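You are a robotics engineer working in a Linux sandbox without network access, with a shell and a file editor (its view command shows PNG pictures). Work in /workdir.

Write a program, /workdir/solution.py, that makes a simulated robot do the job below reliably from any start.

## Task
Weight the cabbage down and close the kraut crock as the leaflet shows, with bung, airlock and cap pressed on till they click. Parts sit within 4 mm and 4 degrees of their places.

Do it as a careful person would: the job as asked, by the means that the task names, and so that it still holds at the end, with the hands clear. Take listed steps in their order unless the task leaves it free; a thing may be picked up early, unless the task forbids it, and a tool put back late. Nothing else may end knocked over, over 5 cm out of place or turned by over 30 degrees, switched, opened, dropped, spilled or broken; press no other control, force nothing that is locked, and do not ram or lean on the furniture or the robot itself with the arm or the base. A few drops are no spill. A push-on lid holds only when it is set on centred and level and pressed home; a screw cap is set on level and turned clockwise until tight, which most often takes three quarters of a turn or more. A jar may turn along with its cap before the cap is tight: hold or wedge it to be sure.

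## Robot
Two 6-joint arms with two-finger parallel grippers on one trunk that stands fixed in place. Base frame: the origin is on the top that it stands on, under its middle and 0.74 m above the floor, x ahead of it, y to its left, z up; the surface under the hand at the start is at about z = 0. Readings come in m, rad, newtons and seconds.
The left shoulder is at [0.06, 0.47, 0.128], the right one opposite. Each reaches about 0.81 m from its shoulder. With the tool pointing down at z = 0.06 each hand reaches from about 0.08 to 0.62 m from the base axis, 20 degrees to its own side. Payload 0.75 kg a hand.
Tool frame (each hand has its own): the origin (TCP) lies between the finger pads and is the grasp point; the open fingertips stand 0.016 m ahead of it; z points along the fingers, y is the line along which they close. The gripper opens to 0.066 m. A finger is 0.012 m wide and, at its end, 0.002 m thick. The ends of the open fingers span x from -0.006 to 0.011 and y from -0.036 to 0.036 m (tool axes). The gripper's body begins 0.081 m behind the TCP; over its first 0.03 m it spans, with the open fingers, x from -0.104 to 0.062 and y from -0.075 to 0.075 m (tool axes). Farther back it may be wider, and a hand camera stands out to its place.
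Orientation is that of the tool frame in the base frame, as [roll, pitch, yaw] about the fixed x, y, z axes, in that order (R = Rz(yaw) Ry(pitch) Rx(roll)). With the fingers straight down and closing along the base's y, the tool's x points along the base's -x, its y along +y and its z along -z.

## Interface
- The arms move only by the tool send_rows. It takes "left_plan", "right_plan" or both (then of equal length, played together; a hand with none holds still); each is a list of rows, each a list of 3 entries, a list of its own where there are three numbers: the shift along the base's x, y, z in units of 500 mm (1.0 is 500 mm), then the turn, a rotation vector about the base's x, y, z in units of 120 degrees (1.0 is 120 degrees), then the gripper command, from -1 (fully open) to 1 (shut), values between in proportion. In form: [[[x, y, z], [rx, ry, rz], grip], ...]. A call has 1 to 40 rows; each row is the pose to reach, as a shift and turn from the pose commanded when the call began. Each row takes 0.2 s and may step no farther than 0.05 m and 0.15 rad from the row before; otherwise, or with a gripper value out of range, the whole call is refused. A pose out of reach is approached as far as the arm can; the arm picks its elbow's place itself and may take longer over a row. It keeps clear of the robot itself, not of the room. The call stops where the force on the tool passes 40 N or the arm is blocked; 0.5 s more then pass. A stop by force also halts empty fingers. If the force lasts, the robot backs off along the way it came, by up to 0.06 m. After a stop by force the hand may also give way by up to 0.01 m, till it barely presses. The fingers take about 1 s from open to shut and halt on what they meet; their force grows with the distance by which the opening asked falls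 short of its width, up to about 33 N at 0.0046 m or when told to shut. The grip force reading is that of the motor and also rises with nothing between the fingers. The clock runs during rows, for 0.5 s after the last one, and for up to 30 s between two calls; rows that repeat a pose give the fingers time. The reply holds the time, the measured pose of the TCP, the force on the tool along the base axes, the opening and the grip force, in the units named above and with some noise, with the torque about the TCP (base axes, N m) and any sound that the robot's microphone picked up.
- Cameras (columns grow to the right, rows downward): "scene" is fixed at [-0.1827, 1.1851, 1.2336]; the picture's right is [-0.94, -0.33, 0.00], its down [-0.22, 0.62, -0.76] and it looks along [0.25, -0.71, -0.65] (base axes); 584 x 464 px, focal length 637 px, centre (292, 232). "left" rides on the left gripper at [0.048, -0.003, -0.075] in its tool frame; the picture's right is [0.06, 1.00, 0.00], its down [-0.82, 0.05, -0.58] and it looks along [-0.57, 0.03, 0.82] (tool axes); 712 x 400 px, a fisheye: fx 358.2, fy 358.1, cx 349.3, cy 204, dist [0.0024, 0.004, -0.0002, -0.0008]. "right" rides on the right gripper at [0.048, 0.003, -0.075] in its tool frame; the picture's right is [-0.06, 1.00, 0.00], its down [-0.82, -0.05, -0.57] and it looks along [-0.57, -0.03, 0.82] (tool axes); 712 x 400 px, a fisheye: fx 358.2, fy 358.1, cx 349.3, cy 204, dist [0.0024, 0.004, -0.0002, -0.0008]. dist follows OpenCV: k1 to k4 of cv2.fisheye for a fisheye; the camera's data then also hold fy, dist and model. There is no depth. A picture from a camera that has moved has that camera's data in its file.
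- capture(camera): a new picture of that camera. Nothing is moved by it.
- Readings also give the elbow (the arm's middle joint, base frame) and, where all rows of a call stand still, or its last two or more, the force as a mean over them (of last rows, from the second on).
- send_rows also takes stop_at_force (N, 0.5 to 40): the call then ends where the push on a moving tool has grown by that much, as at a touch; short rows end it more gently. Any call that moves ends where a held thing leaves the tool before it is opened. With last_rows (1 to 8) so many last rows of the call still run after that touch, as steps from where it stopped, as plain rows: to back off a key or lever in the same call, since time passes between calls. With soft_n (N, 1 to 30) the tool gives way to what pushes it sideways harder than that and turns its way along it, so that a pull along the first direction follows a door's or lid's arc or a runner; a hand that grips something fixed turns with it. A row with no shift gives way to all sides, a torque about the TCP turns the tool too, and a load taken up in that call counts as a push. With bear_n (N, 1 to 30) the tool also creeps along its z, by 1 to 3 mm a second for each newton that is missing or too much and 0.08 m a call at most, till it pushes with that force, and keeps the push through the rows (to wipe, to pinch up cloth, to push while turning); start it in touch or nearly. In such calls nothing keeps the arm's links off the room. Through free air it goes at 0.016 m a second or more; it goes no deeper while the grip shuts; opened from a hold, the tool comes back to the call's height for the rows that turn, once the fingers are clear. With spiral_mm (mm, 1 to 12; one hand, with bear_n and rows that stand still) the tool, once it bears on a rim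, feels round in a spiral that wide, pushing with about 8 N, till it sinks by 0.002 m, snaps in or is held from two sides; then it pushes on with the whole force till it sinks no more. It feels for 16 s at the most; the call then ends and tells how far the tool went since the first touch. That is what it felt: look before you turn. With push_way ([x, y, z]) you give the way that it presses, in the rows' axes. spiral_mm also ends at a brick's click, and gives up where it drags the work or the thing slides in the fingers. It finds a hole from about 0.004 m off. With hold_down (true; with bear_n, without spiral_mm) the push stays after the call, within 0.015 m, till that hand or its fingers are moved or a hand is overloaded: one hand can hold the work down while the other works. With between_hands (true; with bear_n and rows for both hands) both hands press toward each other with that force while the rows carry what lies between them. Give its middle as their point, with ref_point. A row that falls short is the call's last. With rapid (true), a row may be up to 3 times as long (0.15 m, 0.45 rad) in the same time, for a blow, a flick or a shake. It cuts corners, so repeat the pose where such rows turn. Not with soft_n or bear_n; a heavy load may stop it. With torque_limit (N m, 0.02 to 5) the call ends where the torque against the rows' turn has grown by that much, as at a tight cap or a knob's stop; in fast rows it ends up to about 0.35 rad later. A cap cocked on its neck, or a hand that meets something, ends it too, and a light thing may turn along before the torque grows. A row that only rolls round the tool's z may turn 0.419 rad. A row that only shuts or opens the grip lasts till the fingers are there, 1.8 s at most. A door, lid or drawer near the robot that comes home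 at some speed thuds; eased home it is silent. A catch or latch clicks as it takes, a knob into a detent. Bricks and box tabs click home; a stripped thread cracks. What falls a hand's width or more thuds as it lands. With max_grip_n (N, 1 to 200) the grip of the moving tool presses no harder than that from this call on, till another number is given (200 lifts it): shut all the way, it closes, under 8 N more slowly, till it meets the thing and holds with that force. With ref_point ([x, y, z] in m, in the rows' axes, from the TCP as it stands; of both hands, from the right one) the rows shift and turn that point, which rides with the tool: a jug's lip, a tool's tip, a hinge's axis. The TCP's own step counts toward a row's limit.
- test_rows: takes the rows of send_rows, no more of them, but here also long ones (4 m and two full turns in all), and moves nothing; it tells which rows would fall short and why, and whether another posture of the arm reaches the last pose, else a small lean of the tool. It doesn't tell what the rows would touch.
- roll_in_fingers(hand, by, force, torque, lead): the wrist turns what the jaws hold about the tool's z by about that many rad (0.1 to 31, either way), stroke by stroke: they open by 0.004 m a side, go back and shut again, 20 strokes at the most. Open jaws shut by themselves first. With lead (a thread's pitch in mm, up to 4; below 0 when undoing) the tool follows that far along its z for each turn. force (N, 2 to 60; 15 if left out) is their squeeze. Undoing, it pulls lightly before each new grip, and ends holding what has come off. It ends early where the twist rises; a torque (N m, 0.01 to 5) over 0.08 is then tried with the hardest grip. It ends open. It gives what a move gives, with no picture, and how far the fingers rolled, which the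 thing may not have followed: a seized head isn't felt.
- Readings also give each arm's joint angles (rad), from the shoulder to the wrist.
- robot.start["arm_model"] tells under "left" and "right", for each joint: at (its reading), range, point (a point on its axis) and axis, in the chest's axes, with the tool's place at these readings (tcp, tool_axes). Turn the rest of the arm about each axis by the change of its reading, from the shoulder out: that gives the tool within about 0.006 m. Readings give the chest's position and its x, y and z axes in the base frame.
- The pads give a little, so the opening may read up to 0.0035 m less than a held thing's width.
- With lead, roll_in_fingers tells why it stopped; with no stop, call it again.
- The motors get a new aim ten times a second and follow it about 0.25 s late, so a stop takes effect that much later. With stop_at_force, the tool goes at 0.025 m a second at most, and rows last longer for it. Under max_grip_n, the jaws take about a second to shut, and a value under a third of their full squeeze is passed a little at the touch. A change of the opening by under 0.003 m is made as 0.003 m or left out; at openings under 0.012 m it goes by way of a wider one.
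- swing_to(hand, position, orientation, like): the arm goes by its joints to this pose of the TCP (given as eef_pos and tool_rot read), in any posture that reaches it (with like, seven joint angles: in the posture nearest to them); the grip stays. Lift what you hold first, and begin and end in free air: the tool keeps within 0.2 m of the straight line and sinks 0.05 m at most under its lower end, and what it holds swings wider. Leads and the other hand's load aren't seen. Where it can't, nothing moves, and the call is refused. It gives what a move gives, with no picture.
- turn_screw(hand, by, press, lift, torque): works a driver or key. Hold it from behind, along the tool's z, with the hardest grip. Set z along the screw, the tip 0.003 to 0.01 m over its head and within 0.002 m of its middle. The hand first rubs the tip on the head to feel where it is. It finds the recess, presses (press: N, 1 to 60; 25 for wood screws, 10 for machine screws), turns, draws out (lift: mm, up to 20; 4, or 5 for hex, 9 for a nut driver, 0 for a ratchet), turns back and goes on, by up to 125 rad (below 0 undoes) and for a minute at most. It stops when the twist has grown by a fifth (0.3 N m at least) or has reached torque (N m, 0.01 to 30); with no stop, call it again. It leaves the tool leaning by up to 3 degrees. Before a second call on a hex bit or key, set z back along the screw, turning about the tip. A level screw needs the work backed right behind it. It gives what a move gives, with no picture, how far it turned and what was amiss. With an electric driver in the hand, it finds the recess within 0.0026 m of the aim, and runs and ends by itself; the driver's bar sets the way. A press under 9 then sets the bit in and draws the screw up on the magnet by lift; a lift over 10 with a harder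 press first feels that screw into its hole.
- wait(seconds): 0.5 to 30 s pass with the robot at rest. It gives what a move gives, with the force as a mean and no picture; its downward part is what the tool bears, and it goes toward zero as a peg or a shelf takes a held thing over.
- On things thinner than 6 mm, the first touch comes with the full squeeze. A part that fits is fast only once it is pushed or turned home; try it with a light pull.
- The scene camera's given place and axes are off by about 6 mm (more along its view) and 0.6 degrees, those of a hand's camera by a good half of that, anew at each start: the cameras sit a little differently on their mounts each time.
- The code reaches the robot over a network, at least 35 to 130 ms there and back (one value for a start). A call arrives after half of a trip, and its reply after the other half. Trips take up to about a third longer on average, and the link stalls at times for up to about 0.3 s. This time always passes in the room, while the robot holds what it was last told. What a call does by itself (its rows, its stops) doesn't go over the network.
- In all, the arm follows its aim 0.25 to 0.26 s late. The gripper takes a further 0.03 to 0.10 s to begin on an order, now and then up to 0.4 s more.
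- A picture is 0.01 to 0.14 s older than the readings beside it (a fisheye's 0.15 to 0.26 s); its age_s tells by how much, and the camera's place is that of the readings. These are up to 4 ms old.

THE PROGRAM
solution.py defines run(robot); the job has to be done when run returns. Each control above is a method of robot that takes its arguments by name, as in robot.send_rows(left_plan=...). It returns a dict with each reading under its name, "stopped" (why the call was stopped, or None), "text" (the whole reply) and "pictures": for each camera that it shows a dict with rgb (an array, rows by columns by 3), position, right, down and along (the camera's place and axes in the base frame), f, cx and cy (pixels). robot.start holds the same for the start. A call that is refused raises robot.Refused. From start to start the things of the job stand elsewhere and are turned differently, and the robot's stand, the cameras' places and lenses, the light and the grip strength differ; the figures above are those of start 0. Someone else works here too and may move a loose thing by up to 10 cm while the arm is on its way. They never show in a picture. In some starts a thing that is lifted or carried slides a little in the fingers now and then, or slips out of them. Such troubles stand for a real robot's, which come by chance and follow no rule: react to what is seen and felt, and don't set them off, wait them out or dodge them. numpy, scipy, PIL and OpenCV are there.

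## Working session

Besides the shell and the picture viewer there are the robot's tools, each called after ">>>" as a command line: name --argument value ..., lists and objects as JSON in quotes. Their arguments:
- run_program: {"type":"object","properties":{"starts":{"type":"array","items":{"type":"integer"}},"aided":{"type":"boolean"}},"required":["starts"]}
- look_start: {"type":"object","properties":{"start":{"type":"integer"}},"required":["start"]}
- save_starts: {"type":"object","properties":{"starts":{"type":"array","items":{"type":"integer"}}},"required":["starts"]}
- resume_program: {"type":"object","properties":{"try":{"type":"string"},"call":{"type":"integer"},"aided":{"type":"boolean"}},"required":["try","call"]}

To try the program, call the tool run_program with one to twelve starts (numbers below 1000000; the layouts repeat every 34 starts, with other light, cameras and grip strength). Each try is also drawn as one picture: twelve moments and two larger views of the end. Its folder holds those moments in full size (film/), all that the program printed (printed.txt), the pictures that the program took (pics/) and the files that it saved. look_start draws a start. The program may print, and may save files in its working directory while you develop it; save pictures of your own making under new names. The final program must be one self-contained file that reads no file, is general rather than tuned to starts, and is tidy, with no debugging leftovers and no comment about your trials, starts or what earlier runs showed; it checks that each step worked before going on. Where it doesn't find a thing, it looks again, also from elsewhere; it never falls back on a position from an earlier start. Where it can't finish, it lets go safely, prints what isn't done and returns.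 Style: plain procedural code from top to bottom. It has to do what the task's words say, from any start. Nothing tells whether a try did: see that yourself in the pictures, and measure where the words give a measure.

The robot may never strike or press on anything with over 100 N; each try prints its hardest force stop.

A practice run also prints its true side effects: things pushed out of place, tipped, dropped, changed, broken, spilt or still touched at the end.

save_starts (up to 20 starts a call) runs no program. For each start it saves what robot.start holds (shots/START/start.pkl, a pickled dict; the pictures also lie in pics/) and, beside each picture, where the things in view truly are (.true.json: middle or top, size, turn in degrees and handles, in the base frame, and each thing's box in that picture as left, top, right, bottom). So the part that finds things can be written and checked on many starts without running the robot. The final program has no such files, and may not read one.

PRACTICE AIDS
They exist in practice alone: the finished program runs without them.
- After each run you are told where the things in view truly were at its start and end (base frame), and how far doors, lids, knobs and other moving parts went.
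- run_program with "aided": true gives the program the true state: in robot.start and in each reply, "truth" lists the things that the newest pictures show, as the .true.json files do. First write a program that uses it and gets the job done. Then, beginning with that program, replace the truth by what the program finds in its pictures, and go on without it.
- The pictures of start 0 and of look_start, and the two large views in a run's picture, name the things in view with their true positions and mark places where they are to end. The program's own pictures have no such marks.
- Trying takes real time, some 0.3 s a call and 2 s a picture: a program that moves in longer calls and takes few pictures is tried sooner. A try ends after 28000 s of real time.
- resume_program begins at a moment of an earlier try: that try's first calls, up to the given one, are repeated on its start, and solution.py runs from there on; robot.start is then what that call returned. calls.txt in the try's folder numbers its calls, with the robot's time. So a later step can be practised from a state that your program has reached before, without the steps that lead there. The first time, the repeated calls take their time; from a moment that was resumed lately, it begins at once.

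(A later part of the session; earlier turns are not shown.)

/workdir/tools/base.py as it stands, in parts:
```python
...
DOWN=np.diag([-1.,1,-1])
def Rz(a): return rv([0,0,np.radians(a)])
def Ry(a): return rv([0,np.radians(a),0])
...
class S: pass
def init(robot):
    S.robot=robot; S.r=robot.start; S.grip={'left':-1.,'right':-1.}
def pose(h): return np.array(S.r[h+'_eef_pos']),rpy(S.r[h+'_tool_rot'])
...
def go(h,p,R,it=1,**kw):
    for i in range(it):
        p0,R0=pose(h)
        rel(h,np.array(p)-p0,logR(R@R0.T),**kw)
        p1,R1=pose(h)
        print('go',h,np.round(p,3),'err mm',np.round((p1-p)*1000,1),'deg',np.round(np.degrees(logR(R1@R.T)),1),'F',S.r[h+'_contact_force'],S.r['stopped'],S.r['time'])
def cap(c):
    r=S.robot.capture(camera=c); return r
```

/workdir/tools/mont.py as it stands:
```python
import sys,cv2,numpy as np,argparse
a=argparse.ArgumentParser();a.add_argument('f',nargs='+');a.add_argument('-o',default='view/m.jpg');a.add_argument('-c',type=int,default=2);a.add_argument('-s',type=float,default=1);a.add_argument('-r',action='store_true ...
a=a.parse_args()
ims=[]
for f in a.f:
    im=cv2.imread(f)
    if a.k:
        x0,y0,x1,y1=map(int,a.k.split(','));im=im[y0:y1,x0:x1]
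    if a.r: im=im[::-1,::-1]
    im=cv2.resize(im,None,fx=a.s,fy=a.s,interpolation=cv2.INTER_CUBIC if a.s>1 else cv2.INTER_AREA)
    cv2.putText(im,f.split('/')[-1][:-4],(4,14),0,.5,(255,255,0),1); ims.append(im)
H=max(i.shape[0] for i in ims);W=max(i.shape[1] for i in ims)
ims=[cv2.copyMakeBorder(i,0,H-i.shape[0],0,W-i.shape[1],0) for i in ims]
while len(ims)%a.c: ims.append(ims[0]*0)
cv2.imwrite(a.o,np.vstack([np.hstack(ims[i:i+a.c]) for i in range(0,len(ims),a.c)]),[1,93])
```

View /workdir/view/m.jpg

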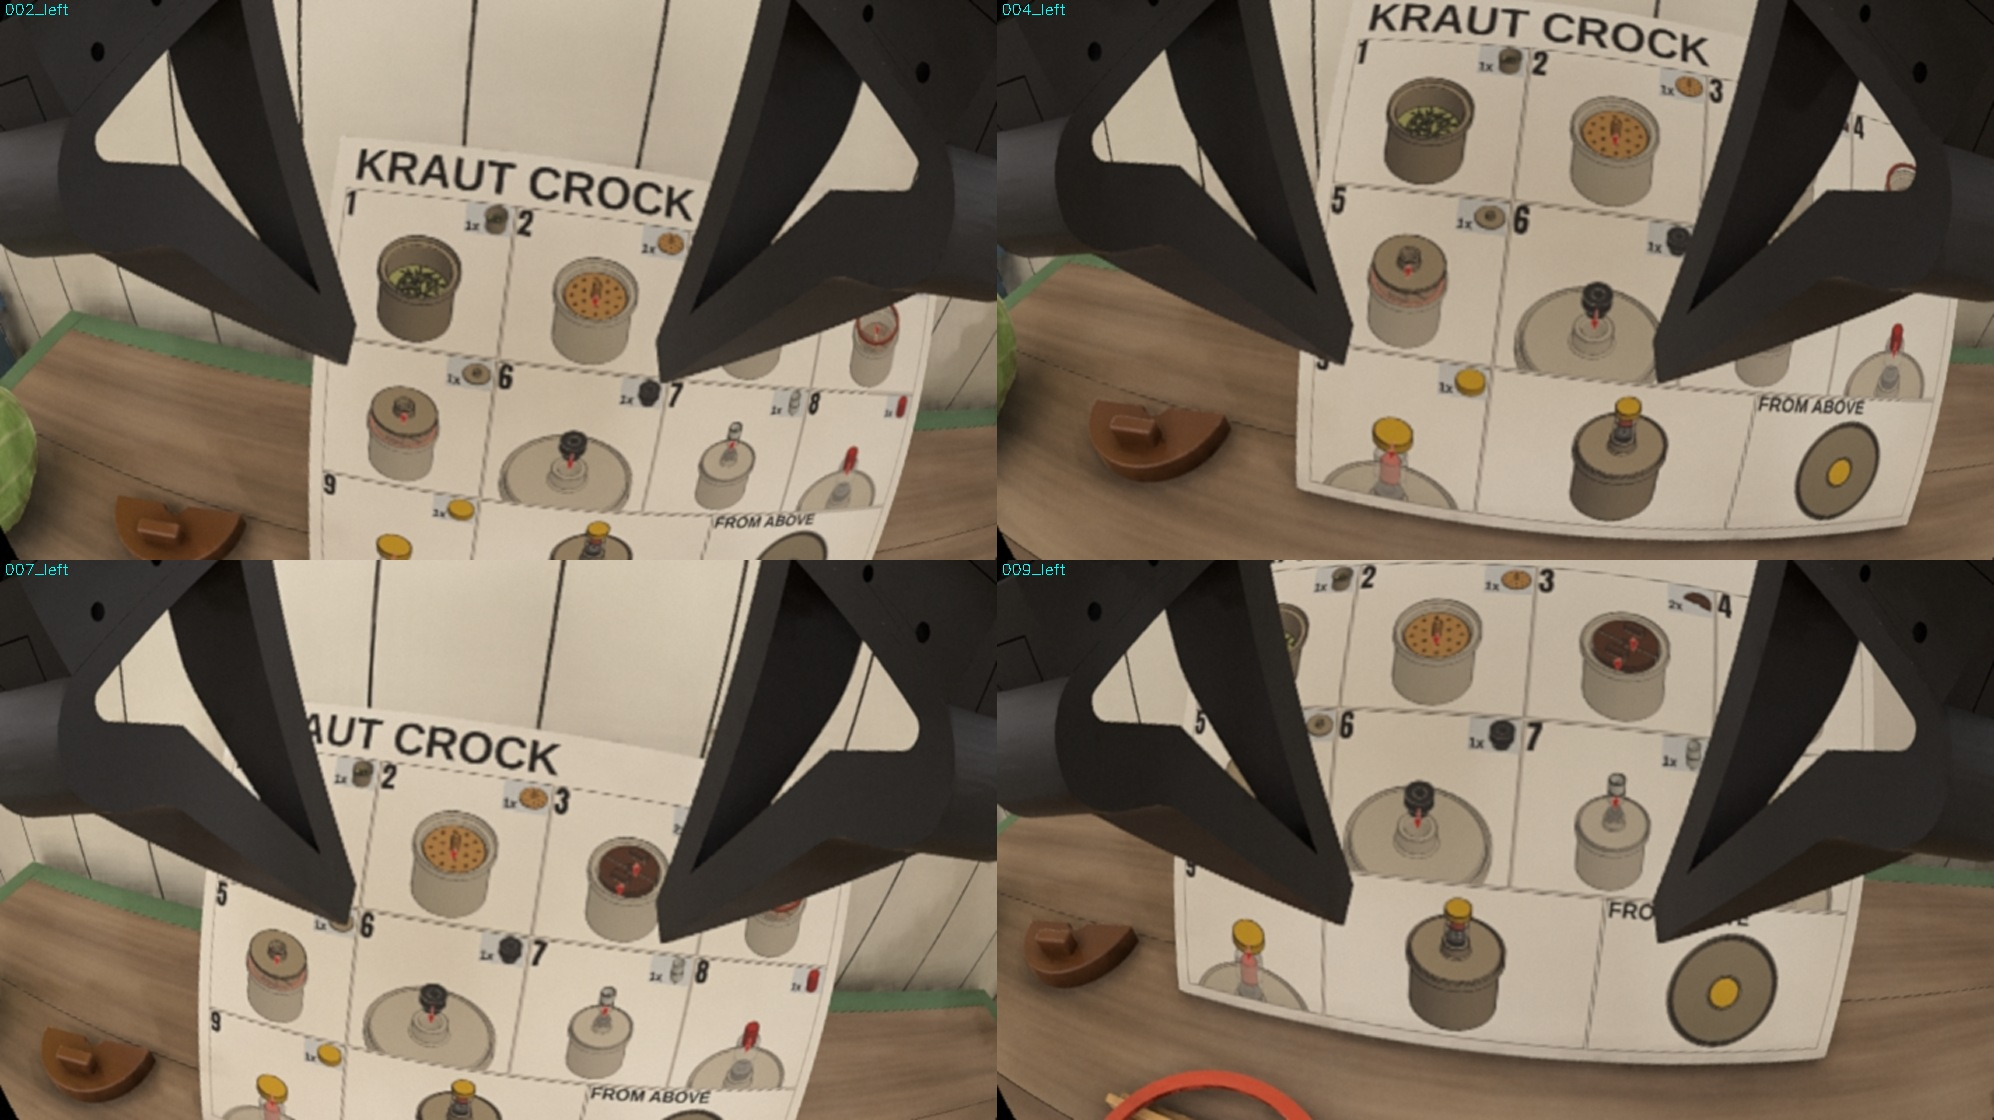

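```bash
cd /workdir; cat >> tools/base.py <<'E'
CAMP=np.array([0.048,0,-0.075])
def lookat(h,target,dist,elev,az):
    """camera at dist from target, looking down by elev degrees, heading az; target ~ in the free upper part"""
    R=Rz(az)@Ry(-(90-elev-22))@DOWN
    d=Rz(az)@np.array([np.cos(np.radians(elev)),0,-np.sin(np.radians(elev))])
    return np.array(target)-d*dist-R@CAMP,R
SH={'left':np.array([0.06,0.47]),'right':np.array([0.06,-0.47])}
def azim(h,p): d=np.array(p[:2])-SH[h]; return np.degrees(np.arctan2(d[1],d[0]))
E
cat > solution.py <<'E'
import sys,os,pickle
sys.path.insert(0,'/workdir/tools')
import numpy as np
def run(robot):
    import base as B
    from base import go,DOWN,Ry,Rz,S,cap,lookat,azim
    B.init(robot)
    log=[]
    def shot(h,tag):
        r=cap(h); log.append(dict(tag=tag,h=h,pic=r['pictures'][h],truth=r['truth'],r={k:v for k,v in S.r.items() if k not in('pictures','truth')}))
        pickle.dump(log,open('log.pkl','wb'))
    go('right',[0.3,-0.4,0.3],DOWN)
    T={t['name']:t['centre'] for t in cap('scene')['truth']}
    T.update({t['name']:t['centre'] for t in robot.start['truth']})
    lx,ly,_=T['leaflet']
    for y,x,z in ((ly-0.05,0.58,0.235),(ly-0.14,0.58,0.235),(ly-0.05,0.54,0.16),(ly-0.14,0.54,0.16),(ly+0.05,0.54,0.16)):
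        go('left',[x-0.01,y,z+0.01],Rz(-20)@Ry(-45)@DOWN,it=2); shot('left','leaflet')
    go('left',[0.3,0.3,0.3],DOWN)
    for h,names in (('left',['half weight','wooden follower','rubber gasket','kraut crock']),('right',['crock lid','rubber bung','red float','airlock cap','airlock','drying block'])):
        for n in names:
            c=np.array(T[n]); big=n in('wooden follower','rubber gasket','kraut crock','crock lid','half weight','drying block')
            if n=='kraut crock': c[2]=0.13
            for el in (85,65,45):
                p,R=lookat(h,c,(0.2 if el>50 else 0.22) if big else 0.15,el,azim(h,c))
                p0,R0=B.pose(h)
                if el==85: go(h,[*p0[:2],0.24],R0); go(h,[*p[:2],0.24],R)
                go(h,p,R,it=2); shot(h,n)
        p0,R0=B.pose(h); go(h,[*p0[:2],0.26],R0)
        if h=='left': go('left',[0.3,0.35,0.3],DOWN)
E
```

```text
(no output)
```

>>> run_program --starts '[6]' --aided true

```text
start 6: the program ran to its end; ended at 124 s after 131 calls; force stops 0; side effects: none; picture: runs/005_start6/film.png
truly, at the start (base frame, m): kraut crock middle [0.277, 0.041, 0.066], turned -87.0 degrees; wooden follower middle [0.229, 0.218, 0.022], turned -87.0 degrees; half weight middle [0.325, 0.37, 0.017], turned -47.0 degrees; half weight middle [0.543, 0.406, 0.017], turned 101.0 degrees; rubber gasket middle [0.42, 0.205, 0.018], turned -90.0 degrees; crock lid middle [0.2, -0.165, 0.019], turned 155.0 degrees; red float middle [0.161, -0.363, 0.017], turned -1.0 degrees; rubber bung middle [0.242, -0.299, 0.014], turned 163.0 degrees; airlock middle [0.4, -0.014, 0.018], turned -135.0 degrees; airlock cap middle [0.461, -0.306, 0.007], turned 53.0 degrees; drying block middle [0.411, -0.117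, 0.015], turned -87.0 degrees; ring rest middle [0.42, 0.205, 0.008], turned -90.0 degrees; leaflet middle [0.638, 0.076, 0.133], turned -91.0 degrees
truly, at the end (base frame, m): kraut crock middle [0.276, 0.041, 0.066], turned -87.0 degrees; wooden follower middle [0.229, 0.218, 0.022], turned -87.0 degrees; half weight middle [0.325, 0.37, 0.017], turned -47.0 degrees; half weight middle [0.543, 0.406, 0.017], turned 101.0 degrees; rubber gasket middle [0.42, 0.205, 0.018], turned -90.0 degrees; crock lid middle [0.2, -0.165, 0.019], turned 155.0 degrees; airlock middle [0.4, -0.014, 0.018], turned -135.0 degrees; airlock cap middle [0.461, -0.306, 0.007], turned 53.0 degrees; drying block middle [0.411, -0.117, 0.015], turned -87.0 degrees; ring rest middle [0.42, 0.205, 0.008], turned -90.0 degrees; kraut tamper middle [0.48, -0.47, 0.127], turned -90.0 degrees; cabbage middle [0.3, 0.615, 0.068], turned -70.0 degrees; pickling salt box middle [0.3, -0.5, 0.055], turned -98.0 degrees; cabbage middle [0.5, 0.595, 0.068], turned 50.0 degrees; leaflet middle [0.638, 0.076, 0.133], turned -91.0 degrees
, -9.3] None 95.2
go right [ 0.471 -0.302  0.071] err mm [-1.4 -1.2  4.5] deg [ 0.1 -0.1 -0.5] F [1.8, 0.3, 3.5] None 96.8
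go right [ 0.471 -0.302  0.071] err mm [-1.1 -2.2 -2.5] deg [-0.3  0.3 -0.4] F [-3.6, -2.6, 2.6] None 97.7
go right [ 0.45  -0.31   0.071] err mm [ 0.5 -0.7 -9.1] deg [-0.4  0.8  0.1] F [11.2, 4.1, -2.0] None 99.0
go right [ 0.45  -0.31   0.071] err mm [-0.6 -0.7 -2.4] deg [-0.   0.3  0. ] F [7.3, 3.0, -5.6] None 99.9
go right [ 0.431 -0.318  0.063] err mm [1.  1.6 5. ] deg [-0.1 -0.3  0.2] F [9.5, 3.0, -2.9] None 101.3
go right [ 0.431 -0.318  0.063] err mm [-0.8  1.2  2.1] deg [ 0.2 -0.6 -0. ] F [8.3, 3.4, -0.1] None 102.2
go right [ 0.43  -0.317  0.24 ] err mm [ 2.1  0.7 -8.5] deg [-0.1  0.8  0.1] F [0.7, 1.4, -5.4] None 103.9
go right [ 0.407 -0.005  0.24 ] err mm [   8.5 -102.7    3.2] deg [  8.9 -11.3  -9.9] F [-7.2, -7.4, -3.4] None 106.0
go right [ 0.407 -0.005  0.082] err mm [  4.9 -90.3 138.2] deg [ 7.6 -9.6 -8.3] F [-6.7, -8.1, -3.2] None 107.2
go right [ 0.407 -0.005  0.082] err mm [  4.5 -86.4 125.1] deg [ 6.5 -8.6 -8. ] F [-3.8, -3.2, -0.9] None 108.1
go right [ 0.393 -0.023  0.082] err mm [-0.3 -0.2  3.4] deg [ 0.5 -0.2 -0.2] F [5.6, 7.4, 3.4] None 109.7
go right [ 0.393 -0.023  0.082] err mm [-0.1 -1.5  0.4] deg [ 0.2 -0.2  0. ] F [7.2, 7.8, 7.5] None 110.5
go right [ 0.381 -0.04   0.074] err mm [4.3 0.  0.3] deg [ 0.3  0.7 -1.6] F [7.7, 9.5, 5.0] None 111.9
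go right [ 0.381 -0.04   0.074] err mm [ 3.  -3.4 -0.7] deg [ 0.1 -0.1 -0.9] F [8.6, 8.8, 4.1] None 112.8
go right [ 0.384 -0.044  0.24 ] err mm [ -6.3   5.2 -14.4] deg [-1.7  0.4  2.7] F [-0.7, 0.3, -4.4] None 114.6
go right [ 0.416 -0.112  0.24 ] err mm [-17.2  29.8   6.7] deg [ 12.8 -11.2   4.2] F [-7.1, -8.0, -4.7] None 116.1
go right [ 0.416 -0.112  0.128] err mm [-0.5 -0.9  4.9] deg [ 0.7 -0.4  0.1] F [1.1, 1.1, 4.4] None 117.5
go right [ 0.416 -0.112  0.128] err mm [-0.  -2.  -3.9] deg [-0.7  0.3  0. ] F [-15.3, -15.8, -4.9] None 118.3
go right [ 0.388 -0.14   0.124] err mm [-0.2  0.2 -7.3] deg [-1.1  1.  -0.3] F [9.9, 9.7, 0.8] None 119.7
go right [ 0.388 -0.14   0.124] err mm [-0.4  0.1 -2.1] deg [-0.1  0.2 -0. ] F [9.2, 9.3, -0.8] None 120.5
go right [ 0.353 -0.175  0.12 ] err mm [-0.6  1.7  5.6] deg [ 0.4 -0.3 -0. ] F [8.2, 8.2, -0.8] None 122.0
go right [ 0.353 -0.175  0.12 ] err mm [-1.   0.2  1.5] deg [ 0.5 -0.5  0. ] F [6.7, 6.8, 0.9] None 122.8
go right [ 0.352 -0.175  0.26 ] err mm [ 2.   0.7 -6.8] deg [-0.5  0.4  0.1] F [1.2, 1.0, -5.5] None 124.4
```

```bash
cd /workdir; ls runs/005_start6/pics/*.png | tr '\n' ' '; F=($(ls runs/005_start6/pics/*_left.png)); python3 tools/mont.py -r -s 1.3 ${F[@]:1:4} -o view/a.jpg;  python3 tools/mont.py -c 3 ${F[@]:6:12} -o view/b.jpg; F=($(ls runs/005_start6/pics/*_right.png)); python3 tools/mont.py -c 3 -k 200,0,500,240 -s 2.3 ${F[@]:1:9} -o view/c.jpg;  python3 tools/mont.py -c 3 -k 200,0,500,240 -s 2.3 ${F[@]:10:9} -o view/d.jpg
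```

```text
runs/005_start6/pics/000_left.png runs/005_start6/pics/000_right.png runs/005_start6/pics/000_scene.png runs/005_start6/pics/002_scene.png runs/005_start6/pics/005_left.png runs/005_start6/pics/008_left.png runs/005_start6/pics/012_left.png runs/005_start6/pics/015_left.png runs/005_start6/pics/019_left.png runs/005_start6/pics/026_left.png runs/005_start6/pics/029_left.png runs/005_start6/pics/033_left.png runs/005_start6/pics/039_left.png runs/005_start6/pics/042_left.png runs/005_start6/pics/046_left.png runs/005_start6/pics/052_left.png runs/005_start6/pics/055_left.png runs/005_start6/pics/058_left.png runs/005_start6/pics/064_left.png runs/005_start6/pics/068_left.png runs/005_start6/pics/071_left.png runs/005_start6/pics/080_right.png runs/005_start6/pics/083_right.png runs/005_start6/pics/086_right.png runs/005_start6/pics/092_right.png runs/005_start6/pics/096_right.png runs/005_start6/pics/099_right.png runs/005_start6/pics/105_right.png runs/005_start6/pics/108_right.png runs/005_start6/pics/112_right.png runs/005_start6/pics/118_right.png runs/005_start6/pics/121_right.png runs/005_start6/pics/125_right.png runs/005_start6/pics/131_right.png runs/005_start6/pics/134_right.png runs/005_start6/pics/137_right.png runs/005_start6/pics/143_right.png runs/005_start6/pics/147_right.png runs/005_start6/pics/150_right.png 
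```

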